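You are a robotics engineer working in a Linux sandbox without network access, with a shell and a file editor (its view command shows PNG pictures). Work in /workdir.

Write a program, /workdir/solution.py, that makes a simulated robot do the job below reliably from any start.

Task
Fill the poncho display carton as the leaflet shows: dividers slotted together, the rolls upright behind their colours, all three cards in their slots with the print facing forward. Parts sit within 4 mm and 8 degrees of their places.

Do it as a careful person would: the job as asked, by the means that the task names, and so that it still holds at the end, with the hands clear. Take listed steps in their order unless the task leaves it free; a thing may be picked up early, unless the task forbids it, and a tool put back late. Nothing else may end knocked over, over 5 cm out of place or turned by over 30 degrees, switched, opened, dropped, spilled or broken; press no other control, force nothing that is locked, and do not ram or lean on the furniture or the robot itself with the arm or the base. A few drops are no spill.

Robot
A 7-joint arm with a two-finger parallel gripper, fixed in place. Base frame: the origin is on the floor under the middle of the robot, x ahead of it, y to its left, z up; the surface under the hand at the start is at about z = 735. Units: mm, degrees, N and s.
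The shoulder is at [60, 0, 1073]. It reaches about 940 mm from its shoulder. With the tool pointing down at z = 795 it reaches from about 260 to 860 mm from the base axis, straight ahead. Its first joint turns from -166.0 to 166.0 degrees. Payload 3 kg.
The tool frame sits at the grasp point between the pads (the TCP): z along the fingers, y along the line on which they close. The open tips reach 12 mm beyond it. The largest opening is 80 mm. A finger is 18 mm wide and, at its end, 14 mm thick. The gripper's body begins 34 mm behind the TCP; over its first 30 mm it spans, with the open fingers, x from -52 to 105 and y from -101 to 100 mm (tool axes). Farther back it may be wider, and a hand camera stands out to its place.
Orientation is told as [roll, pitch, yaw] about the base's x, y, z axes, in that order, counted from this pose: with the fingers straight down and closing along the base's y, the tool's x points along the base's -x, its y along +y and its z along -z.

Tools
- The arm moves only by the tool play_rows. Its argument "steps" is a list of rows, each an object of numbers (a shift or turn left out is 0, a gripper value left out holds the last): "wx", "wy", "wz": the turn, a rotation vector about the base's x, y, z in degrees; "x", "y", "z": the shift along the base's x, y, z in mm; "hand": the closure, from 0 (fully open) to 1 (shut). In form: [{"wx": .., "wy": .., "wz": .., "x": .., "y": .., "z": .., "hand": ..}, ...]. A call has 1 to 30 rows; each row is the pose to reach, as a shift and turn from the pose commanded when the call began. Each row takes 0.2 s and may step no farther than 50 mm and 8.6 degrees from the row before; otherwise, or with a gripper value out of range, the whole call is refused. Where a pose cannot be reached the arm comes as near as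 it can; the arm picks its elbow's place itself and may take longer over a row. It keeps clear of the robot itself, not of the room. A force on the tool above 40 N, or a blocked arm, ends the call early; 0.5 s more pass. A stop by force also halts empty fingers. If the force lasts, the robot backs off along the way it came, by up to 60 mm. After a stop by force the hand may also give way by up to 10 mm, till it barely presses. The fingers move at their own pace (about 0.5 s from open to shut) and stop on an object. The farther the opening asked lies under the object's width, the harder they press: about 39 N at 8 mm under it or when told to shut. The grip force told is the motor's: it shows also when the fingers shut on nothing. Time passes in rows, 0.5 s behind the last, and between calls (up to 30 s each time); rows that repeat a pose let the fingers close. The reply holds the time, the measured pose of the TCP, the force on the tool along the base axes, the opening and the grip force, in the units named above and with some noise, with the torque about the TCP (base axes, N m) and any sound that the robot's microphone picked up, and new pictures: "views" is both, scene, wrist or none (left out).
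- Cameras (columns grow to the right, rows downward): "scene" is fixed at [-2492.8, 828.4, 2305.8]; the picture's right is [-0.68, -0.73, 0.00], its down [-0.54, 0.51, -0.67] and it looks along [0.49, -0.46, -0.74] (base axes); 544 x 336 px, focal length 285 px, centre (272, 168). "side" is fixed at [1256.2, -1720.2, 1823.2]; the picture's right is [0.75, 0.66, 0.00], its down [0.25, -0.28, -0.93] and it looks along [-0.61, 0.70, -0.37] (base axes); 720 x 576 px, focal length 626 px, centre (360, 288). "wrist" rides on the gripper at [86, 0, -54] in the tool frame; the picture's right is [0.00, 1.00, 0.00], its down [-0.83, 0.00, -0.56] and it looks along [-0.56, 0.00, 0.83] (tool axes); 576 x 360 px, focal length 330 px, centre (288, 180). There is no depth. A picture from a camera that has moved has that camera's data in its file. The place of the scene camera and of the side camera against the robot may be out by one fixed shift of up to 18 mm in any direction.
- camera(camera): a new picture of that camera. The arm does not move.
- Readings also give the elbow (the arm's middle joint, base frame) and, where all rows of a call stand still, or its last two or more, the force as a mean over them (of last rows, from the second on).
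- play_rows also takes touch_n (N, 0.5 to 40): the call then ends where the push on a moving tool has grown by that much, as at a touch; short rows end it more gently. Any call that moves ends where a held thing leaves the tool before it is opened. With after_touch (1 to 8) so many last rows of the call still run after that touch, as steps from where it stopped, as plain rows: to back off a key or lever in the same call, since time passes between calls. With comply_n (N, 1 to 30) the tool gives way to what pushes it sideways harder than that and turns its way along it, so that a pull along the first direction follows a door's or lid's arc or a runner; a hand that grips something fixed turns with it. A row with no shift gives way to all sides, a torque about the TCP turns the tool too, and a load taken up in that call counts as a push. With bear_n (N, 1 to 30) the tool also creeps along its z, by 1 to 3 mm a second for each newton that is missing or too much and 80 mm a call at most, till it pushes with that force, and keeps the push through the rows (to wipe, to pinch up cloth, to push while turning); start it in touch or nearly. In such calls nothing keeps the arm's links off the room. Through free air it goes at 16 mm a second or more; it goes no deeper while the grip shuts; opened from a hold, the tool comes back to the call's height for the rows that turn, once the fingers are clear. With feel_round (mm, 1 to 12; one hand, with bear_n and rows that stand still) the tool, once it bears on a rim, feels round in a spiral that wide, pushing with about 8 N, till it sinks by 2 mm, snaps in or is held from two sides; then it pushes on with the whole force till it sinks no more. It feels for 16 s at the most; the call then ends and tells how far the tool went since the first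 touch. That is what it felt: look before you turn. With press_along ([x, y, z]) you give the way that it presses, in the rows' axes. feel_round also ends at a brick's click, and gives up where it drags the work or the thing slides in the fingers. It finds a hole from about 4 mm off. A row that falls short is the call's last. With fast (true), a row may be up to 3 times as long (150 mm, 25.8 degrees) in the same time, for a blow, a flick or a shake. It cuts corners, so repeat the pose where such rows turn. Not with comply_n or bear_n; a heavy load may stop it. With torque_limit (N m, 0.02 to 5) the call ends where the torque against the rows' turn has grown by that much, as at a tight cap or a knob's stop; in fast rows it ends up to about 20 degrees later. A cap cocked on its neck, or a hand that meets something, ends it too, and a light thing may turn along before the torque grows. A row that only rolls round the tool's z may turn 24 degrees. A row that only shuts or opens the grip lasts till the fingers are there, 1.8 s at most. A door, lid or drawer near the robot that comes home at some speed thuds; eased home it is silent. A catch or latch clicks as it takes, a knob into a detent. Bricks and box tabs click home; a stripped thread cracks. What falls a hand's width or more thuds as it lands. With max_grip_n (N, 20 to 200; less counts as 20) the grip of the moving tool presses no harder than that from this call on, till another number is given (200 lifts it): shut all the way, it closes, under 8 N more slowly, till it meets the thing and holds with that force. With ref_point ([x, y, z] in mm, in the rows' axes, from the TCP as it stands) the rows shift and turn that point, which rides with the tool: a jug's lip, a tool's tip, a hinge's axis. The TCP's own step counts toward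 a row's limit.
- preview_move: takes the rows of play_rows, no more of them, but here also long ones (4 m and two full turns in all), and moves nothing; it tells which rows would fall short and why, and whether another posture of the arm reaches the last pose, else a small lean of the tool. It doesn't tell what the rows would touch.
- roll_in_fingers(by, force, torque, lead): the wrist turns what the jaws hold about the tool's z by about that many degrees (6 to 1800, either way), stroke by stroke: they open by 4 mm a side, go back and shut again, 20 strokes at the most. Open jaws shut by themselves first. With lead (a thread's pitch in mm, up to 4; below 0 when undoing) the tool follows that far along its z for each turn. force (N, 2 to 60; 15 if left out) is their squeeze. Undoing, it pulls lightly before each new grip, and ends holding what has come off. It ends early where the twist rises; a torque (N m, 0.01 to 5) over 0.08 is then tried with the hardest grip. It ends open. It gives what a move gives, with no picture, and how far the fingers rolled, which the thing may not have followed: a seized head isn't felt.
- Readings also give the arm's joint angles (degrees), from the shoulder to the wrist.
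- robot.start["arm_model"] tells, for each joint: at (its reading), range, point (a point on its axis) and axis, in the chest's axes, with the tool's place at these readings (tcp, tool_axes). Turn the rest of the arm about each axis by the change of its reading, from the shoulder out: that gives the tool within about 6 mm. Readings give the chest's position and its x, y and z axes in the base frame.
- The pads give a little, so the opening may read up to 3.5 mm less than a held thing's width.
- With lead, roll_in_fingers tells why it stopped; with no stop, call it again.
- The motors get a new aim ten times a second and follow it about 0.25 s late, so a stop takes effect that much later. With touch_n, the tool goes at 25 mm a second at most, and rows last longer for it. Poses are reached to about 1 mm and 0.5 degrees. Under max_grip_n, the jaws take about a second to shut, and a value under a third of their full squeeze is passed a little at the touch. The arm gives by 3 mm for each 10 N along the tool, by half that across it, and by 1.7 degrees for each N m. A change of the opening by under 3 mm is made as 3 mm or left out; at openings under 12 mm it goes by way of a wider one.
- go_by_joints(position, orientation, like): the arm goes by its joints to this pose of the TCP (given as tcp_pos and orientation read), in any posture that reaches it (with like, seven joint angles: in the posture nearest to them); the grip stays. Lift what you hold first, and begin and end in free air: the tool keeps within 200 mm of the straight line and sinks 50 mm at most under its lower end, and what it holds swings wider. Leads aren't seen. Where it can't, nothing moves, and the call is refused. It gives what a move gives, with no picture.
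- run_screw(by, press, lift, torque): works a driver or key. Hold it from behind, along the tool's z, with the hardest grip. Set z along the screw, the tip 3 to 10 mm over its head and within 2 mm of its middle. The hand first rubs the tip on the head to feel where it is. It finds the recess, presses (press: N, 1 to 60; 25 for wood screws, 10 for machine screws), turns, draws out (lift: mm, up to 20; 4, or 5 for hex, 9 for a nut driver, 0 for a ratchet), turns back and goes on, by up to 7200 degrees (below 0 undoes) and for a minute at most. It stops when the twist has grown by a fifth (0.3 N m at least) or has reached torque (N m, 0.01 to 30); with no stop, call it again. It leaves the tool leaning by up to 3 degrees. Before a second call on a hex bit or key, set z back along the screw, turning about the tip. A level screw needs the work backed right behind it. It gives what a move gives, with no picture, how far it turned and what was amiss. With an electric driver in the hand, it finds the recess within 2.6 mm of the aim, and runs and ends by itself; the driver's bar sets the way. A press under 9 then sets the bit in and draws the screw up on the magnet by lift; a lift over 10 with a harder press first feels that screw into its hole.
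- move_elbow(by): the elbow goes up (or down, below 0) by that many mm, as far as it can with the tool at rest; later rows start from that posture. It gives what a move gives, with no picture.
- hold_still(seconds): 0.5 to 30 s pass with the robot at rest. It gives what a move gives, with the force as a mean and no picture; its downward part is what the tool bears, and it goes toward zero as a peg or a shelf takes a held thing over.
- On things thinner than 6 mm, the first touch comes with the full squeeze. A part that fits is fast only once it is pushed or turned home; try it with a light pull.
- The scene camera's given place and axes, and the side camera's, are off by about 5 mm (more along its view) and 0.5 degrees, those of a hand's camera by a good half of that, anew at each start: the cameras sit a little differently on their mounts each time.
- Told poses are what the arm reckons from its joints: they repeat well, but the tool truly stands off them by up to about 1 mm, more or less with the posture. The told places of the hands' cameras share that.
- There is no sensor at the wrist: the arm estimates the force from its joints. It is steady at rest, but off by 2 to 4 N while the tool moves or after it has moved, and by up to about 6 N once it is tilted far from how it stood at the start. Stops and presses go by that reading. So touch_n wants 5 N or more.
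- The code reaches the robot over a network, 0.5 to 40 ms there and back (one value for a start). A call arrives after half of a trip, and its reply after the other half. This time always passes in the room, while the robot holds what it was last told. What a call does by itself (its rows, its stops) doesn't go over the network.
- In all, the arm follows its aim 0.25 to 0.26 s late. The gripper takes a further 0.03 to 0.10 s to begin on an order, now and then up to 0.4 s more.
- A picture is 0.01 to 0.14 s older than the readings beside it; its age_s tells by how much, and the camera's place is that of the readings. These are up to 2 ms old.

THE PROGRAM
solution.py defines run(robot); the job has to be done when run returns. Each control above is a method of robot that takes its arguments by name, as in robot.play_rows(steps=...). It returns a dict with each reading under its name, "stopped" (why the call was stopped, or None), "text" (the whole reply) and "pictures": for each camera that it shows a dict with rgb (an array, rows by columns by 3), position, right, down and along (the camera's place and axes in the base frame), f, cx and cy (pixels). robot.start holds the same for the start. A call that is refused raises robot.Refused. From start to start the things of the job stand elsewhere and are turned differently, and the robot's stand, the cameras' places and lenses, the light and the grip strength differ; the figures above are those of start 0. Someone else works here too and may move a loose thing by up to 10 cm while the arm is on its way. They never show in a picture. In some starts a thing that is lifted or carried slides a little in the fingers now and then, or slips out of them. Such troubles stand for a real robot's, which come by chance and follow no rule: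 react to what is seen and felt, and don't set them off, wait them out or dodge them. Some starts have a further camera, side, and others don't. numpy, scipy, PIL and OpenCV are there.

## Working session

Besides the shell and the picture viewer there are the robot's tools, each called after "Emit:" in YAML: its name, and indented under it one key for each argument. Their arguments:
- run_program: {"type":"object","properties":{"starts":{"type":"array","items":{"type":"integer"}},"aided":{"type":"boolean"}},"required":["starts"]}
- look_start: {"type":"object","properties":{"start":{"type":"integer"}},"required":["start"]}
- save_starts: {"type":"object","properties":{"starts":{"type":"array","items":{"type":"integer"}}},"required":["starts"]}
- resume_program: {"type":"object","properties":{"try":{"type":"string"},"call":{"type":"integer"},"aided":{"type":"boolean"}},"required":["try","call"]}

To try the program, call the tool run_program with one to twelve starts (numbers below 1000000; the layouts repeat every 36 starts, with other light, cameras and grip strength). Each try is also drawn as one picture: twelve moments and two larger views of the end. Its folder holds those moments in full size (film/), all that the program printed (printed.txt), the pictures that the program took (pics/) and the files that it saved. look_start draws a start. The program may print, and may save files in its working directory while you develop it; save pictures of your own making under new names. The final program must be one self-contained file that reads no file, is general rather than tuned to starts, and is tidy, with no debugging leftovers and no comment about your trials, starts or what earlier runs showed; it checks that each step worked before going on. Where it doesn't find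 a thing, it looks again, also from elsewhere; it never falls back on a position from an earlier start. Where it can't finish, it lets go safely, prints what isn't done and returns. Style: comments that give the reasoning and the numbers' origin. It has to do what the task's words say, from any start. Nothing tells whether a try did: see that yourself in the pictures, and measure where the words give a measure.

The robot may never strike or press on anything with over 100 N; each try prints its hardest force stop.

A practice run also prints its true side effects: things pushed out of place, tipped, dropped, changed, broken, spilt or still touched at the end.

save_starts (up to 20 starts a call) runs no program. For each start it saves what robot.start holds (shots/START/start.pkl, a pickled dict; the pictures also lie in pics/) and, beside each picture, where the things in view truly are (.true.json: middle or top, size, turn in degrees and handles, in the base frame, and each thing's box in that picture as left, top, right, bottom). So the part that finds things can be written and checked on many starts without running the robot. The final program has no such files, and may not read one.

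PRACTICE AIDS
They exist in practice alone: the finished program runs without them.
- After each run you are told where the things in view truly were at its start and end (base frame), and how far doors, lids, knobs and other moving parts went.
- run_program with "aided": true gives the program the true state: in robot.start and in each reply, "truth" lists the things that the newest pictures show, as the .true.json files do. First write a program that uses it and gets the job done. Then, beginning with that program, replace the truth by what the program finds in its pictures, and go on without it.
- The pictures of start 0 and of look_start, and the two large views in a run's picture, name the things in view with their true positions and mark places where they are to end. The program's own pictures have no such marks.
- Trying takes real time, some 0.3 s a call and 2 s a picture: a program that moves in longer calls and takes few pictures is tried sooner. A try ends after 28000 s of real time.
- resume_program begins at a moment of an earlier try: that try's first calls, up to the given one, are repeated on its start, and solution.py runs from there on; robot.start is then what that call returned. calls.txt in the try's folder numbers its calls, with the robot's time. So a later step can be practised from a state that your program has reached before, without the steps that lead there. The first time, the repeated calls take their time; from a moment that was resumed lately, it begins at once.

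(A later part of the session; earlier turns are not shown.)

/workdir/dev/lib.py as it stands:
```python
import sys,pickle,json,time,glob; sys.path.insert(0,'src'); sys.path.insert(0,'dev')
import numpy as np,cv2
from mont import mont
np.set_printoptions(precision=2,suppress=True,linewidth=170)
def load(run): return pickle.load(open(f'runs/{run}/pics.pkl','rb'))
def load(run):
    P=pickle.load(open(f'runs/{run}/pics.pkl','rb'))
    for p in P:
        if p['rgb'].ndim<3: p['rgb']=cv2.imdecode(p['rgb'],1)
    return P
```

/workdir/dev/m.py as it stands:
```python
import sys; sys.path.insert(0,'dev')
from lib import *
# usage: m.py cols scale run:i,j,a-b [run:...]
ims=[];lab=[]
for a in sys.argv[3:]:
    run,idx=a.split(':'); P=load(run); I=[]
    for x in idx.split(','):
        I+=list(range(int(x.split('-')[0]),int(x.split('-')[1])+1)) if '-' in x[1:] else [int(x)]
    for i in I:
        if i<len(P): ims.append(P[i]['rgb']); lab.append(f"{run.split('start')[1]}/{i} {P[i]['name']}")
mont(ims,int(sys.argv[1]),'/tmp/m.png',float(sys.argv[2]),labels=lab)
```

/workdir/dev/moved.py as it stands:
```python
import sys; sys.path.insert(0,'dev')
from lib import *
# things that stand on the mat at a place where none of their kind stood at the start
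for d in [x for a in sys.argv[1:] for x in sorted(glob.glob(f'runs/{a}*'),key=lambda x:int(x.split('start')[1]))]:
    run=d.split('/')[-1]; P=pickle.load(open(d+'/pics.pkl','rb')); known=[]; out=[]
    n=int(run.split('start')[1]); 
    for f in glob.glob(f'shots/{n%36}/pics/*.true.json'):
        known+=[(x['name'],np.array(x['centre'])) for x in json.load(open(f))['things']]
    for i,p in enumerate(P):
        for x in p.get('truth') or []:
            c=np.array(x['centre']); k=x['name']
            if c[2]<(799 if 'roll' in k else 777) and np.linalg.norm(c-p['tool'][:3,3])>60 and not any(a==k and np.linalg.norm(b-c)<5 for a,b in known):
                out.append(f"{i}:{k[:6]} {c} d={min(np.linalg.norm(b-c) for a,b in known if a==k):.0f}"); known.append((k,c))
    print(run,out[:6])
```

Emit:
run_program:
  starts: [43,55,49,52,39,45,58,36,47,56,63,66]
  aided: true

```text
start 43: the program ran to its end; ended at 748 s after 477 calls; force stops 0; side effects: none; picture: runs/014_start43/film.png
truly, at the start (base frame, mm): long divider middle [202.0, 590.0, 774.0], turned -45.0 degrees; long divider middle [232.0, 621.0, 774.0], turned -45.0 degrees; short divider middle [262.0, 651.0, 774.0], turned -45.0 degrees; short divider middle [293.0, 682.0, 774.0], turned -45.0 degrees; short divider middle [323.0, 712.0, 774.0], turned -45.0 degrees; yellow poncho roll middle [655.0, 154.0, 796.0], turned -36.0 degrees; yellow poncho roll middle [713.0, 328.0, 796.0], turned -51.0 degrees; yellow poncho roll middle [539.0, 270.0, 796.0], turned -70.0 degrees; red poncho roll middle [713.0, 212.0, 796.0], turned -35.0 degrees; red poncho roll middle [761.0, 376.0, 796.0], turned 26.0 degrees; red poncho roll middle [597.0, 328.0, 796.0], turned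 -69.0 degrees; blue poncho roll middle [775.0, 259.0, 796.0], turned -117.0 degrees; blue poncho roll middle [605.0, 219.0, 796.0], turned 37.0 degrees; blue poncho roll middle [655.0, 386.0, 796.0], turned -68.0 degrees; green poncho roll middle [840.0, 338.0, 796.0], turned -71.0 degrees; green poncho roll middle [655.0, 270.0, 796.0], turned -52.0 degrees
truly, at the end (base frame, mm): long divider middle [521.0, 520.0, 778.0], turned -45.0 degrees; long divider middle [484.0, 483.0, 778.0], turned -45.0 degrees; short divider middle [465.0, 538.0, 778.0], turned -136.0 degrees; short divider middle [503.0, 501.0, 778.0], turned -135.0 degrees; short divider middle [540.0, 464.0, 778.0], turned -135.0 degrees; yellow poncho roll middle [446.0, 557.0, 800.0], turned -36.0 degrees; yellow poncho roll middle [409.0, 519.0, 800.0], turned -51.0 degrees; yellow poncho roll middle [484.0, 595.0, 800.0], turned -70.0 degrees; red poncho roll middle [484.0, 519.0, 800.0], turned -35.0 degrees; red poncho roll middle [446.0, 482.0, 800.0], turned 27.0 degrees; red poncho roll middle [521.0, 557.0, 800.0], turned -69.0 degrees; blue poncho roll middle [484.0, 444.0, 800.0], turned -117.0 degrees; blue poncho roll middle [559.0, 520.0, 800.0], turned 37.0 degrees; blue poncho roll middle [521.0, 482.0, 800.0], turned -68.0 degrees; green poncho roll middle [524.0, 408.0, 800.0], turned -74.0 degrees; green poncho roll middle [596.0, 482.0, 800.0], turned -52.0 degrees

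start 55: the program ran to its end; ended at 219 s after 135 calls; force stops 0; side effects: none; picture: runs/014_start55/film.png
truly, at the start (base frame, mm): long divider middle [166.0, 626.0, 774.0], turned -45.0 degrees; long divider middle [197.0, 656.0, 774.0], turned -45.0 degrees; short divider middle [227.0, 687.0, 774.0], turned -45.0 degrees; short divider middle [257.0, 717.0, 774.0], turned -45.0 degrees; short divider middle [288.0, 747.0, 774.0], turned -45.0 degrees; yellow poncho roll middle [619.0, 189.0, 796.0], turned -36.0 degrees; yellow poncho roll middle [677.0, 363.0, 796.0], turned -51.0 degrees; yellow poncho roll middle [503.0, 305.0, 796.0], turned -70.0 degrees; red poncho roll middle [677.0, 247.0, 796.0], turned -35.0 degrees; red poncho roll middle [735.0, 421.0, 796.0], turned -50.0 degrees; red poncho roll middle [561.0, 363.0, 796.0], turned -69.0 degrees; blue poncho roll middle [735.0, 305.0, 796.0], turned -34.0 degrees; blue poncho roll middle [561.0, 247.0, 796.0], turned -53.0 degrees; blue poncho roll middle [619.0, 421.0, 796.0], turned -68.0 degrees; green poncho roll middle [807.0, 375.0, 796.0], turned -33.0 degrees; green poncho roll middle [619.0, 305.0, 796.0], turned -52.0 degrees
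truly, at the end (base frame, mm): long divider middle [490.0, 559.0, 778.0], turned -45.0 degrees; long divider middle [453.0, 521.0, 778.0], turned -45.0 degrees; short divider middle [435.0, 577.0, 778.0], turned -135.0 degrees; short divider middle [274.0, 665.0, 759.0], turned -74.0 degrees; short divider middle [289.0, 749.0, 774.0], turned -45.0 degrees; yellow poncho roll middle [619.0, 190.0, 796.0], turned -36.0 degrees; yellow poncho roll middle [677.0, 363.0, 796.0], turned -51.0 degrees; yellow poncho roll middle [503.0, 305.0, 796.0], turned -70.0 degrees; red poncho roll middle [677.0, 247.0, 796.0], turned -35.0 degrees; red poncho roll middle [735.0, 421.0, 796.0], turned -50.0 degrees; red poncho roll middle [561.0, 363.0, 796.0], turned -69.0 degrees; blue poncho roll middle [735.0, 305.0, 796.0], turned -34.0 degrees; blue poncho roll middle [561.0, 248.0, 796.0], turned -53.0 degrees; blue poncho roll middle [619.0, 421.0, 796.0], turned -68.0 degrees; green poncho roll middle [807.0, 375.0, 796.0], turned -33.0 degrees; green poncho roll middle [619.0, 305.0, 796.0], turned -52.0 degrees
raise Trouble(f'the {sheet.name} is not in its stand')
<run_path>.Trouble: the middle short divider is not in its stand

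start 49: the program ran to its end; ended at 779 s after 493 calls; force stops 0; side effects: none; picture: runs/014_start49/film.png
truly, at the start (base frame, mm): long divider middle [95.0, 626.0, 774.0], turned -45.0 degrees; long divider middle [126.0, 656.0, 774.0], turned -45.0 degrees; short divider middle [156.0, 687.0, 774.0], turned -45.0 degrees; short divider middle [187.0, 717.0, 774.0], turned -45.0 degrees; short divider middle [217.0, 747.0, 774.0], turned -45.0 degrees; yellow poncho roll middle [549.0, 189.0, 796.0], turned -36.0 degrees; yellow poncho roll middle [607.0, 363.0, 796.0], turned -51.0 degrees; yellow poncho roll middle [433.0, 305.0, 796.0], turned -70.0 degrees; red poncho roll middle [607.0, 247.0, 796.0], turned -35.0 degrees; red poncho roll middle [665.0, 421.0, 796.0], turned -50.0 degrees; red poncho roll middle [491.0, 363.0, 796.0], turned -69.0 degrees; blue poncho roll middle [665.0, 305.0, 796.0], turned -34.0 degrees; blue poncho roll middle [491.0, 247.0, 796.0], turned -53.0 degrees; blue poncho roll middle [549.0, 421.0, 796.0], turned -68.0 degrees; green poncho roll middle [723.0, 363.0, 796.0], turned -33.0 degrees; green poncho roll middle [549.0, 305.0, 796.0], turned -52.0 degrees
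truly, at the end (base frame, mm): long divider middle [420.0, 556.0, 778.0], turned -45.0 degrees; long divider middle [383.0, 519.0, 778.0], turned -45.0 degrees; short divider middle [365.0, 575.0, 778.0], turned -135.0 degrees; short divider middle [402.0, 537.0, 778.0], turned -135.0 degrees; short divider middle [439.0, 501.0, 778.0], turned -135.0 degrees; yellow poncho roll middle [346.0, 594.0, 800.0], turned -36.0 degrees; yellow poncho roll middle [308.0, 557.0, 800.0], turned -51.0 degrees; yellow poncho roll middle [383.0, 632.0, 800.0], turned -70.0 degrees; red poncho roll middle [383.0, 556.0, 800.0], turned -35.0 degrees; red poncho roll middle [348.0, 519.0, 800.0], turned -60.0 degrees; red poncho roll middle [420.0, 595.0, 800.0], turned -69.0 degrees; blue poncho roll middle [383.0, 482.0, 800.0], turned -34.0 degrees; blue poncho roll middle [458.0, 556.0, 800.0], turned -53.0 degrees; blue poncho roll middle [420.0, 519.0, 800.0], turned -68.0 degrees; green poncho roll middle [423.0, 444.0, 800.0], turned -37.0 degrees; green poncho roll middle [495.0, 519.0, 800.0], turned -52.0 degrees

start 52: the program ran to its end; ended at 780 s after 503 calls; force stops 0; side effects: none; picture: runs/014_start52/film.png
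truly, at the start (base frame, mm): long divider middle [237.0, 555.0, 774.0], turned -45.0 degrees; long divider middle [267.0, 585.0, 774.0], turned -45.0 degrees; short divider middle [298.0, 616.0, 774.0], turned -45.0 degrees; short divider middle [328.0, 646.0, 774.0], turned -45.0 degrees; short divider middle [359.0, 677.0, 774.0], turned -45.0 degrees; yellow poncho roll middle [690.0, 119.0, 796.0], turned -36.0 degrees; yellow poncho roll middle [748.0, 293.0, 796.0], turned -51.0 degrees; yellow poncho roll middle [583.0, 249.0, 796.0], turned -43.0 degrees; red poncho roll middle [748.0, 177.0, 796.0], turned -35.0 degrees; red poncho roll middle [806.0, 351.0, 796.0], turned -50.0 degrees; red poncho roll middle [632.0, 293.0, 796.0], turned -69.0 degrees; blue poncho roll middle [806.0, 235.0, 796.0], turned -34.0 degrees; blue poncho roll middle [634.0, 168.0, 796.0], turned 45.0 degrees; blue poncho roll middle [690.0, 351.0, 796.0], turned -68.0 degrees; green poncho roll middle [880.0, 294.0, 796.0], turned -47.0 degrees; green poncho roll middle [690.0, 235.0, 796.0], turned -52.0 degrees
truly, at the end (base frame, mm): long divider middle [561.0, 488.0, 778.0], turned -45.0 degrees; long divider middle [524.0, 450.0, 778.0], turned -45.0 degrees; short divider middle [505.0, 507.0, 778.0], turned -135.0 degrees; short divider middle [542.0, 469.0, 778.0], turned -135.0 degrees; short divider middle [579.0, 431.0, 778.0], turned -135.0 degrees; yellow poncho roll middle [487.0, 524.0, 800.0], turned -36.0 degrees; yellow poncho roll middle [450.0, 490.0, 800.0], turned -51.0 degrees; yellow poncho roll middle [525.0, 563.0, 800.0], turned -43.0 degrees; red poncho roll middle [524.0, 488.0, 800.0], turned -35.0 degrees; red poncho roll middle [486.0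, 450.0, 800.0], turned -50.0 degrees; red poncho roll middle [562.0, 525.0, 800.0], turned -69.0 degrees; blue poncho roll middle [523.0, 413.0, 800.0], turned -34.0 degrees; blue poncho roll middle [599.0, 488.0, 800.0], turned 45.0 degrees; blue poncho roll middle [561.0, 450.0, 800.0], turned -68.0 degrees; green poncho roll middle [563.0, 376.0, 800.0], turned -49.0 degrees; green poncho roll middle [637.0, 449.0, 800.0], turned -52.0 degrees

start 39: the program ran to its end; ended at 816 s after 526 calls; force stops 0; side effects: none; picture: runs/014_start39/film.png
truly, at the start (base frame, mm): long divider middle [131.0, 590.0, 774.0], turned -45.0 degrees; long divider middle [161.0, 621.0, 774.0], turned -45.0 degrees; short divider middle [192.0, 651.0, 774.0], turned -45.0 degrees; short divider middle [222.0, 682.0, 774.0], turned -45.0 degrees; short divider middle [252.0, 712.0, 774.0], turned -45.0 degrees; yellow poncho roll middle [589.0, 163.0, 796.0], turned -40.0 degrees; yellow poncho roll middle [652.0, 321.0, 796.0], turned -15.0 degrees; yellow poncho roll middle [468.0, 270.0, 796.0], turned -70.0 degrees; red poncho roll middle [642.0, 212.0, 796.0], turned -35.0 degrees; red poncho roll middle [700.0, 386.0, 796.0], turned -50.0 degrees; red poncho roll middle [526.0, 328.0, 796.0], turned -69.0 degrees; blue poncho roll middle [700.0, 270.0, 796.0], turned -34.0 degrees; blue poncho roll middle [526.0, 212.0, 796.0], turned -53.0 degrees; blue poncho roll middle [576.0, 397.0, 796.0], turned 99.0 degrees; green poncho roll middle [758.0, 328.0, 796.0], turned -33.0 degrees; green poncho roll middle [584.0, 270.0, 796.0], turned -52.0 degrees
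truly, at the end (base frame, mm): long divider middle [455.0, 525.0, 778.0], turned -45.0 degrees; long divider middle [418.0, 488.0, 778.0], turned -45.0 degrees; short divider middle [399.0, 543.0, 778.0], turned -135.0 degrees; short divider middle [437.0, 506.0, 778.0], turned -135.0 degrees; short divider middle [474.0, 469.0, 778.0], turned -134.0 degrees; yellow poncho roll middle [381.0, 563.0, 800.0], turned -40.0 degrees; yellow poncho roll middle [343.0, 525.0, 800.0], turned -15.0 degrees; yellow poncho roll middle [417.0, 600.0, 800.0], turned -70.0 degrees; red poncho roll middle [418.0, 524.0, 800.0], turned -35.0 degrees; red poncho roll middle [381.0, 487.0, 800.0], turned -50.0 degrees; red poncho roll middle [455.0, 563.0, 800.0], turned -69.0 degrees; blue poncho roll middle [419.0, 450.0, 800.0], turned -34.0 degrees; blue poncho roll middle [493.0, 525.0, 800.0], turned -53.0 degrees; blue poncho roll middle [456.0, 488.0, 800.0], turned 99.0 degrees; green poncho roll middle [459.0, 414.0, 800.0], turned -35.0 degrees; green poncho roll middle [531.0, 489.0, 800.0], turned -52.0 degrees

start 45: the program ran to its end; ended at 812 s after 528 calls; force stops 0; side effects: none; picture: runs/014_start45/film.png
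truly, at the start (base frame, mm): long divider middle [202.0, 590.0, 774.0], turned -45.0 degrees; long divider middle [232.0, 621.0, 774.0], turned -45.0 degrees; short divider middle [262.0, 651.0, 774.0], turned -45.0 degrees; short divider middle [293.0, 682.0, 774.0], turned -45.0 degrees; short divider middle [323.0, 712.0, 774.0], turned -45.0 degrees; yellow poncho roll middle [652.0, 143.0, 796.0], turned 14.0 degrees; yellow poncho roll middle [713.0, 328.0, 796.0], turned -51.0 degrees; yellow poncho roll middle [539.0, 270.0, 796.0], turned -70.0 degrees; red poncho roll middle [713.0, 212.0, 796.0], turned -35.0 degrees; red poncho roll middle [771.0, 386.0, 796.0], turned -50.0 degrees; red poncho roll middle [597.0, 328.0, 796.0], turned -69.0 degrees; blue poncho roll middle [771.0, 270.0, 796.0], turned -34.0 degrees; blue poncho roll middle [597.0, 212.0, 796.0], turned -53.0 degrees; blue poncho roll middle [655.0, 386.0, 796.0], turned -68.0 degrees; green poncho roll middle [829.0, 328.0, 796.0], turned -33.0 degrees; green poncho roll middle [655.0, 270.0, 796.0], turned -52.0 degrees
truly, at the end (base frame, mm): long divider middle [524.0, 521.0, 778.0], turned -45.0 degrees; long divider middle [486.0, 483.0, 778.0], turned -45.0 degrees; short divider middle [468.0, 539.0, 778.0], turned -135.0 degrees; short divider middle [505.0, 502.0, 778.0], turned -135.0 degrees; short divider middle [542.0, 465.0, 778.0], turned -135.0 degrees; yellow poncho roll middle [449.0, 559.0, 800.0], turned 14.0 degrees; yellow poncho roll middle [411.0, 522.0, 800.0], turned -51.0 degrees; yellow poncho roll middle [486.0, 597.0, 800.0], turned -70.0 degrees; red poncho roll middle [487.0, 519.0, 800.0], turned -34.0 degrees; red poncho roll middle [448.0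, 484.0, 800.0], turned -50.0 degrees; red poncho roll middle [524.0, 558.0, 800.0], turned -69.0 degrees; blue poncho roll middle [486.0, 447.0, 800.0], turned -34.0 degrees; blue poncho roll middle [561.0, 521.0, 800.0], turned -53.0 degrees; blue poncho roll middle [524.0, 484.0, 800.0], turned -68.0 degrees; green poncho roll middle [525.0, 410.0, 800.0], turned -34.0 degrees; green poncho roll middle [598.0, 484.0, 800.0], turned -52.0 degrees

start 58: the program ran to its end; ended at 693 s after 445 calls; force stops 0; side effects: none; picture: runs/014_start58/film.png
truly, at the start (base frame, mm): long divider middle [95.0, 626.0, 774.0], turned -45.0 degrees; long divider middle [126.0, 656.0, 774.0], turned -45.0 degrees; short divider middle [156.0, 687.0, 774.0], turned -45.0 degrees; short divider middle [187.0, 717.0, 774.0], turned -45.0 degrees; short divider middle [217.0, 747.0, 774.0], turned -45.0 degrees; yellow poncho roll middle [549.0, 190.0, 796.0], turned -36.0 degrees; yellow poncho roll middle [607.0, 363.0, 796.0], turned -51.0 degrees; yellow poncho roll middle [428.0, 317.0, 796.0], turned 11.0 degrees; red poncho roll middle [607.0, 247.0, 796.0], turned -35.0 degrees; red poncho roll middle [646.0, 416.0, 796.0], turned -139.0 degrees; red poncho roll middle [491.0, 363.0, 796.0], turned -69.0 degrees; blue poncho roll middle [665.0, 305.0, 796.0], turned -34.0 degrees; blue poncho roll middle [491.0, 247.0, 796.0], turned -53.0 degrees; blue poncho roll middle [549.0, 421.0, 796.0], turned -68.0 degrees; green poncho roll middle [723.0, 363.0, 796.0], turned -33.0 degrees; green poncho roll middle [538.0, 301.0, 796.0], turned -112.0 degrees
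truly, at the end (base frame, mm): long divider middle [417.0, 556.0, 778.0], turned -45.0 degrees; long divider middle [380.0, 519.0, 778.0], turned -45.0 degrees; short divider middle [361.0, 575.0, 778.0], turned -135.0 degrees; short divider middle [398.0, 538.0, 778.0], turned -135.0 degrees; short divider middle [435.0, 500.0, 778.0], turned -135.0 degrees; yellow poncho roll middle [342.0, 593.0, 800.0], turned -36.0 degrees; yellow poncho roll middle [304.0, 557.0, 800.0], turned -51.0 degrees; yellow poncho roll middle [379.0, 631.0, 800.0], turned 11.0 degrees; red poncho roll middle [379.0, 556.0, 800.0], turned -35.0 degrees; red poncho roll middle [343.0, 522.0, 800.0], turned -144.0 degrees; red poncho roll middle [416.0, 593.0, 800.0], turned -69.0 degrees; blue poncho roll middle [379.0, 481.0, 800.0], turned -34.0 degrees; blue poncho roll middle [454.0, 556.0, 800.0], turned -53.0 degrees; blue poncho roll middle [417.0, 518.0, 800.0], turned -68.0 degrees; green poncho roll middle [418.0, 445.0, 800.0], turned -34.0 degrees; green poncho roll middle [492.0, 519.0, 800.0], turned -112.0 degrees

start 36: the program ran to its end; ended at 724 s after 461 calls; force stops 0; side effects: none; picture: runs/014_start36/film.png
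truly, at the start (base frame, mm): long divider middle [95.0, 555.0, 774.0], turned -45.0 degrees; long divider middle [126.0, 585.0, 774.0], turned -45.0 degrees; short divider middle [156.0, 616.0, 774.0], turned -45.0 degrees; short divider middle [187.0, 646.0, 774.0], turned -45.0 degrees; short divider middle [217.0, 677.0, 774.0], turned -45.0 degrees; yellow poncho roll middle [549.0, 119.0, 796.0], turned -36.0 degrees; yellow poncho roll middle [611.0, 281.0, 796.0], turned 66.0 degrees; yellow poncho roll middle [433.0, 235.0, 796.0], turned -70.0 degrees; red poncho roll middle [607.0, 177.0, 796.0], turned -35.0 degrees; red poncho roll middle [665.0, 351.0, 796.0], turned -50.0 degrees; red poncho roll middle [491.0, 293.0, 796.0], turned -69.0 degrees; blue poncho roll middle [665.0, 235.0, 796.0], turned -34.0 degrees; blue poncho roll middle [491.0, 177.0, 796.0], turned -53.0 degrees; blue poncho roll middle [549.0, 351.0, 796.0], turned -68.0 degrees; green poncho roll middle [722.0, 282.0, 796.0], turned 55.0 degrees; green poncho roll middle [549.0, 235.0, 796.0], turned -52.0 degrees
truly, at the end (base frame, mm): long divider middle [417.0, 487.0, 778.0], turned -45.0 degrees; long divider middle [380.0, 449.0, 778.0], turned -45.0 degrees; short divider middle [361.0, 506.0, 778.0], turned -135.0 degrees; short divider middle [398.0, 468.0, 778.0], turned -135.0 degrees; short divider middle [436.0, 431.0, 778.0], turned -135.0 degrees; yellow poncho roll middle [343.0, 524.0, 800.0], turned -36.0 degrees; yellow poncho roll middle [306.0, 487.0, 800.0], turned 65.0 degrees; yellow poncho roll middle [380.0, 561.0, 800.0], turned -70.0 degrees; red poncho roll middle [380.0, 487.0, 800.0], turned -35.0 degrees; red poncho roll middle [341.0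, 450.0, 800.0], turned -50.0 degrees; red poncho roll middle [418.0, 525.0, 800.0], turned -69.0 degrees; blue poncho roll middle [380.0, 412.0, 800.0], turned -34.0 degrees; blue poncho roll middle [456.0, 487.0, 800.0], turned -53.0 degrees; blue poncho roll middle [417.0, 449.0, 800.0], turned -68.0 degrees; green poncho roll middle [419.0, 376.0, 800.0], turned 55.0 degrees; green poncho roll middle [493.0, 449.0, 800.0], turned -52.0 degrees

start 47: the program ran to its end; ended at 707 s after 449 calls; force stops 0; side effects: none; picture: runs/014_start47/film.png
truly, at the start (base frame, mm): long divider middle [166.0, 555.0, 774.0], turned -45.0 degrees; long divider middle [197.0, 585.0, 774.0], turned -45.0 degrees; short divider middle [227.0, 616.0, 774.0], turned -45.0 degrees; short divider middle [257.0, 646.0, 774.0], turned -45.0 degrees; short divider middle [288.0, 677.0, 774.0], turned -45.0 degrees; yellow poncho roll middle [619.0, 119.0, 796.0], turned -36.0 degrees; yellow poncho roll middle [677.0, 293.0, 796.0], turned -51.0 degrees; yellow poncho roll middle [503.0, 235.0, 796.0], turned -70.0 degrees; red poncho roll middle [677.0, 177.0, 796.0], turned -35.0 degrees; red poncho roll middle [735.0, 351.0, 796.0], turned -50.0 degrees; red poncho roll middle [561.0, 293.0, 796.0], turned -69.0 degrees; blue poncho roll middle [735.0, 235.0, 796.0], turned -34.0 degrees; blue poncho roll middle [561.0, 177.0, 796.0], turned -53.0 degrees; blue poncho roll middle [619.0, 351.0, 796.0], turned -68.0 degrees; green poncho roll middle [776.0, 292.0, 796.0], turned 28.0 degrees; green poncho roll middle [619.0, 235.0, 796.0], turned -52.0 degrees
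truly, at the end (base frame, mm): long divider middle [489.0, 486.0, 778.0], turned -45.0 degrees; long divider middle [452.0, 449.0, 778.0], turned -45.0 degrees; short divider middle [433.0, 506.0, 778.0], turned -135.0 degrees; short divider middle [471.0, 468.0, 778.0], turned -135.0 degrees; short divider middle [508.0, 431.0, 778.0], turned -135.0 degrees; yellow poncho roll middle [416.0, 524.0, 800.0], turned -36.0 degrees; yellow poncho roll middle [379.0, 488.0, 800.0], turned -50.0 degrees; yellow poncho roll middle [452.0, 562.0, 800.0], turned -71.0 degrees; red poncho roll middle [452.0, 486.0, 800.0], turned -35.0 degrees; red poncho roll middle [415.0, 449.0, 800.0], turned -50.0 degrees; red poncho roll middle [490.0, 524.0, 800.0], turned -69.0 degrees; blue poncho roll middle [452.0, 412.0, 800.0], turned -34.0 degrees; blue poncho roll middle [527.0, 486.0, 800.0], turned -53.0 degrees; blue poncho roll middle [489.0, 448.0, 800.0], turned -68.0 degrees; green poncho roll middle [491.0, 375.0, 800.0], turned 26.0 degrees; green poncho roll middle [565.0, 449.0, 800.0], turned -52.0 degrees

start 56: the program ran to its end; ended at 632 s after 399 calls; force stops 0; side effects: none; picture: runs/014_start56/film.png
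truly, at the start (base frame, mm): long divider middle [60.0, 590.0, 774.0], turned -45.0 degrees; long divider middle [91.0, 621.0, 774.0], turned -45.0 degrees; short divider middle [121.0, 651.0, 774.0], turned -45.0 degrees; short divider middle [151.0, 682.0, 774.0], turned -45.0 degrees; short divider middle [182.0, 712.0, 774.0], turned -45.0 degrees; yellow poncho roll middle [511.0, 141.0, 796.0], turned 24.0 degrees; yellow poncho roll middle [571.0, 328.0, 796.0], turned -51.0 degrees; yellow poncho roll middle [397.0, 270.0, 796.0], turned -70.0 degrees; red poncho roll middle [571.0, 212.0, 796.0], turned -35.0 degrees; red poncho roll middle [629.0, 386.0, 796.0], turned -50.0 degrees; red poncho roll middle [455.0, 328.0, 796.0], turned -69.0 degrees; blue poncho roll middle [641.0, 273.0, 796.0], turned 58.0 degrees; blue poncho roll middle [455.0, 212.0, 796.0], turned -53.0 degrees; blue poncho roll middle [513.0, 386.0, 796.0], turned -68.0 degrees; green poncho roll middle [687.0, 328.0, 796.0], turned -33.0 degrees; green poncho roll middle [513.0, 270.0, 796.0], turned -52.0 degrees
truly, at the end (base frame, mm): long divider middle [382.0, 521.0, 778.0], turned -45.0 degrees; long divider middle [345.0, 484.0, 778.0], turned -45.0 degrees; short divider middle [326.0, 540.0, 778.0], turned -135.0 degrees; short divider middle [364.0, 503.0, 778.0], turned -135.0 degrees; short divider middle [400.0, 465.0, 778.0], turned -135.0 degrees; yellow poncho roll middle [308.0, 559.0, 800.0], turned 23.0 degrees; yellow poncho roll middle [271.0, 522.0, 800.0], turned -52.0 degrees; yellow poncho roll middle [345.0, 595.0, 800.0], turned -71.0 degrees; red poncho roll middle [345.0, 521.0, 800.0], turned -35.0 degrees; red poncho roll middle [307.0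, 485.0, 800.0], turned -50.0 degrees; red poncho roll middle [384.0, 558.0, 800.0], turned -69.0 degrees; blue poncho roll middle [345.0, 446.0, 800.0], turned 57.0 degrees; blue poncho roll middle [421.0, 520.0, 800.0], turned -53.0 degrees; blue poncho roll middle [382.0, 483.0, 800.0], turned -68.0 degrees; green poncho roll middle [420.0, 446.0, 800.0], turned -33.0 degrees; green poncho roll middle [477.0, 332.0, 769.0], turned 29.0 degrees
e_roll
    raise Trouble(f'no {colour} roll stands within reach')
<run_path>.Trouble: no green roll stands within reach

start 63: the program ran to its end; ended at 259 s after 163 calls; force stops 0; side effects: none; picture: runs/014_start63/film.png
truly, at the start (base frame, mm): long divider middle [95.0, 555.0, 774.0], turned -45.0 degrees; long divider middle [126.0, 585.0, 774.0], turned -45.0 degrees; short divider middle [156.0, 616.0, 774.0], turned -45.0 degrees; short divider middle [187.0, 646.0, 774.0], turned -45.0 degrees; short divider middle [217.0, 677.0, 774.0], turned -45.0 degrees; yellow poncho roll middle [549.0, 119.0, 796.0], turned -36.0 degrees; yellow poncho roll middle [607.0, 293.0, 796.0], turned -51.0 degrees; yellow poncho roll middle [433.0, 235.0, 796.0], turned -70.0 degrees; red poncho roll middle [607.0, 177.0, 796.0], turned -35.0 degrees; red poncho roll middle [665.0, 351.0, 796.0], turned -50.0 degrees; red poncho roll middle [491.0, 293.0, 796.0], turned -69.0 degrees; blue poncho roll middle [665.0, 235.0, 796.0], turned -34.0 degrees; blue poncho roll middle [491.0, 177.0, 796.0], turned -53.0 degrees; blue poncho roll middle [549.0, 351.0, 796.0], turned -68.0 degrees; green poncho roll middle [723.0, 293.0, 796.0], turned -33.0 degrees; green poncho roll middle [549.0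, 235.0, 796.0], turned -52.0 degrees
truly, at the end (base frame, mm): long divider middle [417.0, 485.0, 778.0], turned -45.0 degrees; long divider middle [380.0, 448.0, 778.0], turned -45.0 degrees; short divider middle [361.0, 503.0, 778.0], turned -135.0 degrees; short divider middle [398.0, 466.0, 778.0], turned -134.0 degrees; short divider middle [188.0, 648.0, 759.0], turned -45.0 degrees; yellow poncho roll middle [549.0, 119.0, 796.0], turned -36.0 degrees; yellow poncho roll middle [607.0, 293.0, 796.0], turned -51.0 degrees; yellow poncho roll middle [433.0, 235.0, 796.0], turned -70.0 degrees; red poncho roll middle [607.0, 177.0, 796.0], turned -35.0 degrees; red poncho roll middle [665.0, 351.0, 796.0], turned -50.0 degrees; red poncho roll middle [491.0, 293.0, 796.0], turned -69.0 degrees; blue poncho roll middle [665.0, 235.0, 796.0], turned -34.0 degrees; blue poncho roll middle [491.0, 177.0, 796.0], turned -53.0 degrees; blue poncho roll middle [549.0, 351.0, 796.0], turned -68.0 degrees; green poncho roll middle [723.0, 293.0, 796.0], turned -33.0 degrees; green poncho roll middle [549.0, 235.0, 796.0], turned -52.0 degrees
 raise Trouble(f'the {sheet.name} is not in its stand')
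<run_path>.Trouble: the right short divider is not in its stand

start 66: the program ran to its end; ended at 693 s after 447 calls; force stops 0; side effects: none; picture: runs/014_start66/film.png
truly, at the start (base frame, mm): long divider middle [131.0, 590.0, 774.0], turned -45.0 degrees; long divider middle [161.0, 621.0, 774.0], turned -45.0 degrees; short divider middle [192.0, 651.0, 774.0], turned -45.0 degrees; short divider middle [222.0, 682.0, 774.0], turned -45.0 degrees; short divider middle [252.0, 712.0, 774.0], turned -45.0 degrees; yellow poncho roll middle [584.0, 154.0, 796.0], turned -36.0 degrees; yellow poncho roll middle [642.0, 328.0, 796.0], turned -51.0 degrees; yellow poncho roll middle [468.0, 270.0, 796.0], turned -70.0 degrees; red poncho roll middle [642.0, 212.0, 796.0], turned -35.0 degrees; red poncho roll middle [700.0, 386.0, 796.0], turned -50.0 degrees; red poncho roll middle [526.0, 328.0, 796.0], turned -69.0 degrees; blue poncho roll middle [700.0, 270.0, 796.0], turned -34.0 degrees; blue poncho roll middle [526.0, 212.0, 796.0], turned -53.0 degrees; blue poncho roll middle [584.0, 386.0, 796.0], turned -68.0 degrees; green poncho roll middle [758.0, 328.0, 796.0], turned -33.0 degrees; green poncho roll middle [584.0, 270.0, 796.0], turned -52.0 degrees
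truly, at the end (base frame, mm): long divider middle [457.0, 523.0, 778.0], turned -45.0 degrees; long divider middle [420.0, 486.0, 778.0], turned -45.0 degrees; short divider middle [401.0, 543.0, 778.0], turned -135.0 degrees; short divider middle [438.0, 505.0, 778.0], turned -135.0 degrees; short divider middle [475.0, 467.0, 778.0], turned -135.0 degrees; yellow poncho roll middle [382.0, 562.0, 800.0], turned -36.0 degrees; yellow poncho roll middle [344.0, 524.0, 800.0], turned -51.0 degrees; yellow poncho roll middle [420.0, 599.0, 800.0], turned -70.0 degrees; red poncho roll middle [420.0, 524.0, 800.0], turned -35.0 degrees; red poncho roll middle [382.0, 487.0, 800.0], turned -50.0 degrees; red poncho roll middle [457.0, 562.0, 800.0], turned -69.0 degrees; blue poncho roll middle [420.0, 448.0, 800.0], turned -34.0 degrees; blue poncho roll middle [494.0, 523.0, 800.0], turned -53.0 degrees; blue poncho roll middle [457.0, 487.0, 800.0], turned -68.0 degrees; green poncho roll middle [459.0, 412.0, 800.0], turned -38.0 degrees; green poncho roll middle [532.0, 486.0, 800.0], turned -52.0 degrees
```

```bash
cd /workdir && python3 dev/sum.py 014; python3 dev/moved.py 014
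```

```text
014_start36 461 hea:1 ONE:15 p-0.6 NEW:33(0.5,1.1) X[425] L0.4 NEW:14 p-1.0 sheet(header_card,-4.32,0.63,0.26) sheet(header_card,0.74,3.62,0.36) [459] FINAL 12 3
014_start39 526 rs:16 p-0.8 [346 fit_roll/take_roll p=[  99.69 -353.73  108.47] w=30.2 stopped in row 3: the held thing left the too] [346] TROUBLE front green roll it slipped out of the fingers cells 11 cells 11 g6/90/18/24 hea:1 ONE:33(0.1,1.3) X[420] L-0.1 ONE:33(0.6,0.8) X[434] L0.0 ONE:14@-0.6 p0.3 g0/90/12/8 NEW:31(1.6,-0.1) X[478] L-1.0 NEW:32(0.1,0.8) X[492] L-0.1 NEW:25@-0.6 p0.2 sheet(header_card,-4.54,0.37,0.29) [524] FINAL 12 3
014_start43 477 rack [0.53 0.15 0.  ] 0.32 lean-16 g12/90/90/24 hea:0 ONE:30(0.0,0.8) X[413] L-1.7 ONE:16 p0.6 g15/90/12/8 NEW:24 p0.3 sheet(header_card,-4.44,-0.5,0.3) [475] FINAL 12 3
014_start45 528 lean-4 lean-12 g12/90/90/24 hea:13(0.8,-0.3) X[408] L12.7 hea:28(-0.3,2.9) X[423] L0.1 hea:28@-0.6(-0.2,2.2) X[438] L-0.1 hea:0@0.6 ONE:14 p-0.9 g18/90/0/8 NEW:13 p-0.9 sheet(header_card,-4.51,-2.23,0.29) [526] FINAL 12 3
014_start47 449 hea:1 ONE:14 p0.7 NEW:16 p0.6 sheet(header_card,-4.56,1.32,0.28) [447] FINAL 12 3
014_start49 493 g6/90/66/24 hea:1 ONE:16(0.1,-0.2) X[399] L-0.6 ONE:15 p0.8 g18/90/6/8 NEW:32(1.3,0.8) X[443] L-0.8 NEW:33(0.8,0.7) X[457] L-0.1 NEW:18@-0.6 p0.8 sheet(header_card,-4.72,1.73,0.24) sheet(header_card,4.69,3.58,0.34) [491] FINAL 12 3
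014_start52 503 lean-12 lean-4 lean-28 g9/90/54/24 hea:1 ONE:15 p0.7 g3/90/0/8 NEW:15 p0.8 sheet(header_card,-3.76,-0.92,0.3) [501] FINAL 12 3
014_start55 135 [109 fit_sheet/insert_sheet/check_carton/look_at/go/swing p=[-20.74 174.9  259.3 ] w=0.0 the held thing left the tool; the commanded p] [109] TROUBLE middle short divider it slipped out of the fingers sheet(middle_short_divider,6.63,-18.55,0.11) sheet(middle_short_divider,-6.17,-13.75,0.06) [118] SHEET GONE [122] TROUBLE middle short divider the middle short divider is not in its stand sheet(middle_short_divider,6.52,-18.67,0.11) sheet(middle_short_divider,-3.94,12.69,0.06) [131] SHEET GONE [135] TROUBLE middle short divider the middle short divider is not in its stand [135] Traceback (most recent call last): <run_path>.Trouble: the middle short divider is not in its stand
014_start56 399 [311 fit_roll/check_carton/look_at/go p=[ -57.4  -270.76  229.73] w=18.0 stopped in row 4: the held thing left the too] [311] TROUBLE back green roll it slipped out of the fingers cells 9 cells 9 rolls 2 filled 9 rolls 2 filled 9 rolls 2 filled 9 [358] ROLL GONE [363] TROUBLE front green roll no green roll stands within reach cells 11 cells 11 rolls 0 filled 11 rolls 0 filled 11 rolls 0 filled 11 [377] ROLL GONE [381] TROUBLE front green roll no green roll stands within reach cells 11 cells 11 rolls 0 filled 11 rolls 0 filled 11 rolls 0 filled 11 [395] ROLL GONE [399] TROUBLE front green roll no green roll stands within reach [399] Traceback (most recent call last): <run_path>.Trouble: no green roll stands within reach
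014_start58 445 g6/90/66/24 hea:1 ONE:15 p0.1 g18/90/6/8 NEW:16 p0.1 sheet(header_card,-4.23,-0.02,0.29) [443] FINAL 12 3
014_start63 163 [136 fit_sheet/take_sheet p=[  2.08 276.55  74.57] w=0.0 stopped in row 2: the held thing left the too] [136] TROUBLE right short divider it slipped out of the fingers sheet(right_short_divider,1.02,-1.15,0.13) sheet(right_short_divider,-5.64,-12.69,0.09) [146] SHEET GONE [150] TROUBLE right short divider the right short divider is not in its stand sheet(right_short_divider,0.95,5.19,0.11) sheet(right_short_divider,-6.37,-13.38,0.09) [159] SHEET GONE [163] TROUBLE right short divider the right short divider is not in its stand [163] Traceback (most recent call last): <run_path>.Trouble: the right short divider is not in its stand
014_start66 447 cal6/0.20 g0/90/36/24 hea:1 ONE:14 p0.1 g0/90/12/8 NEW:25 p0.1 sheet(header_card,-5.19,-0.2,0.28) [445] FINAL 12 3
014_start36 []
014_start39 []
014_start43 ['70:green  [529. 279. 796.] d=126']
014_start45 ['53:red po [529. 279. 796.] d=84', '73:green  [529. 279. 796.] d=126']
014_start47 []
014_start49 []
014_start52 ['54:red po [563. 245. 796.] d=84', '76:green  [563. 244. 796.] d=127']
014_start55 ['28:short  [274. 665. 759.] d=54']
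014_start56 ['66:green  [477. 332. 769.] d=77']
014_start58 []
014_start63 ['35:short  [188. 648. 759.] d=15']
014_start66 []
```

```bash
cd /workdir && for s in 55 63; do grep -B4 -A1 "left the tool" runs/014_start$s/log.txt | cut -c1-150; grep -A8 "SHEET GONE" runs/014_start$s/log.txt | grep -o "PIC.*" | head -2; done; grep -B3 "left the tool" runs/014_start56/log.txt | cut -c1-150;  grep -A6 "ROLL GONE" runs/014_start56/log.txt | grep -o "PIC.*" | head -2; grep -B3 "left the tool" runs/014_start39/log.txt | cut -c1-150
```

```text
105 t=177.8 fit/fit_sheet/take_sheet/look  p=[-25.52 277.51  36.2 ] F=[-0.3, -0.5, 0.1] w=3.1 g=30.3 q3=2.6 PIC 27
106 t=178.9 fit/fit_sheet/take_sheet  p=[-25.66 277.37  52.3 ] F=[-0.9, 0.9, -0.7] w=3.1 g=29.9 q3=2.7
107 t=179.9 fit/fit_sheet/take_sheet  p=[-25.03 277.15  76.7 ] F=[0.8, -1.3, -0.9] w=3.1 g=30.2 q3=3.0
108 t=181.4 fit/fit_sheet/insert_sheet/check_carton/look_at/go  p=[-25.38 277.51 248.5 ] F=[-0.5, -1.0, -2.3] w=3.1 g=29.7 q3=2.8
109 t=182.9 fit/fit_sheet/insert_sheet/check_carton/look_at/go/swing  p=[-20.74 174.9  259.3 ] F=[-0.2, 0.3, -1.5] w=0.0 g=21.6 q3=3.6 STOP: the held 
## TROUBLE middle short divider it slipped out of the fingers
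PIC 31
PIC 32
132 t=219.9 fit/fit_sheet/take_sheet {'touch_n': 8} p=[ 19.33 275.99  35.47] F=[-1.3, -0.4, -0.2] w=22.1 g=0.1 q3=-0.4
133 t=220.8 fit/fit_sheet/take_sheet/grasp/set_jaws {'max_grip_n': 40} p=[ 19.62 275.99  35.77] F=[-1.2, -0.2, -0.9] w=3.1 g=33.2 q3=-0.4
134 t=221.7 fit/fit_sheet/take_sheet/look  p=[ 19.62 275.99  35.77] F=[-1.2, -0.2, -0.9] w=3.1 g=33.8 q3=-0.4 PIC 34
135 t=222.9 fit/fit_sheet/take_sheet  p=[ 18.48 275.85  51.67] F=[1.1, 0.5, -1.0] w=3.1 g=32.8 q3=-0.2
136 t=224.0 fit/fit_sheet/take_sheet  p=[  2.08 276.55  74.57] F=[0.2, 0.4, -2.2] w=0.0 g=24.9 q3=0.0 STOP: stopped in row 2: the held thing left the 
## TROUBLE right short divider it slipped out of the fingers
PIC 38
PIC 39
308 t=492.4 fit/fit_roll/take_roll {'touch_n': 8} p=[ -56.62 -270.41   78.03] F=[1.6, 0.3, -0.9] w=59.8 g=0.0 q3=1.3
309 t=493.5 fit/fit_roll/take_roll/grasp/set_jaws {'max_grip_n': 25} p=[ -56.69 -270.34   78.13] F=[1.4, 0.3, -1.0] w=45.2 g=25.9 q3=1.3
310 t=494.6 fit/fit_roll/take_roll  p=[ -56.91 -269.98  108.53] F=[1.7, 1.0, -2.6] w=45.2 g=25.3 q3=1.6
311 t=496.0 fit/fit_roll/check_carton/look_at/go  p=[ -57.4  -270.76  229.73] F=[1.2, -0.3, -1.7] w=18.0 g=0.2 q3=2.6 STOP: stopped in row 4: the held
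PIC 78
PIC 79
343 t=533.1 fit/fit_roll/take_roll  p=[  99.97 -354.15  120.87] F=[2.7, 0.4, -0.8] w=59.5 g=0.1 q3=0.9
344 t=535.3 fit/fit_roll/take_roll {'touch_n': 8} p=[  99.76 -354.08   78.27] F=[0.8, 1.4, -0.5] w=59.5 g=0.1 q3=1.1
345 t=537.1 fit/fit_roll/take_roll/grasp/set_jaws {'max_grip_n': 25} p=[  99.69 -353.87   78.17] F=[-0.5, 1.2, -0.3] w=44.9 g=20.9 q3=1.1
346 t=538.4 fit/fit_roll/take_roll  p=[  99.69 -353.73  108.47] F=[2.3, 1.1, -0.8] w=30.2 g=0.1 q3=1.3 STOP: stopped in row 3: the held thing left the
```

```bash
cd /workdir && python3 dev/m.py 3 1.1 014_start55:29,31,32 014_start63:36,38,39 014_start56:69,78,79
```

```text
(no output)
```

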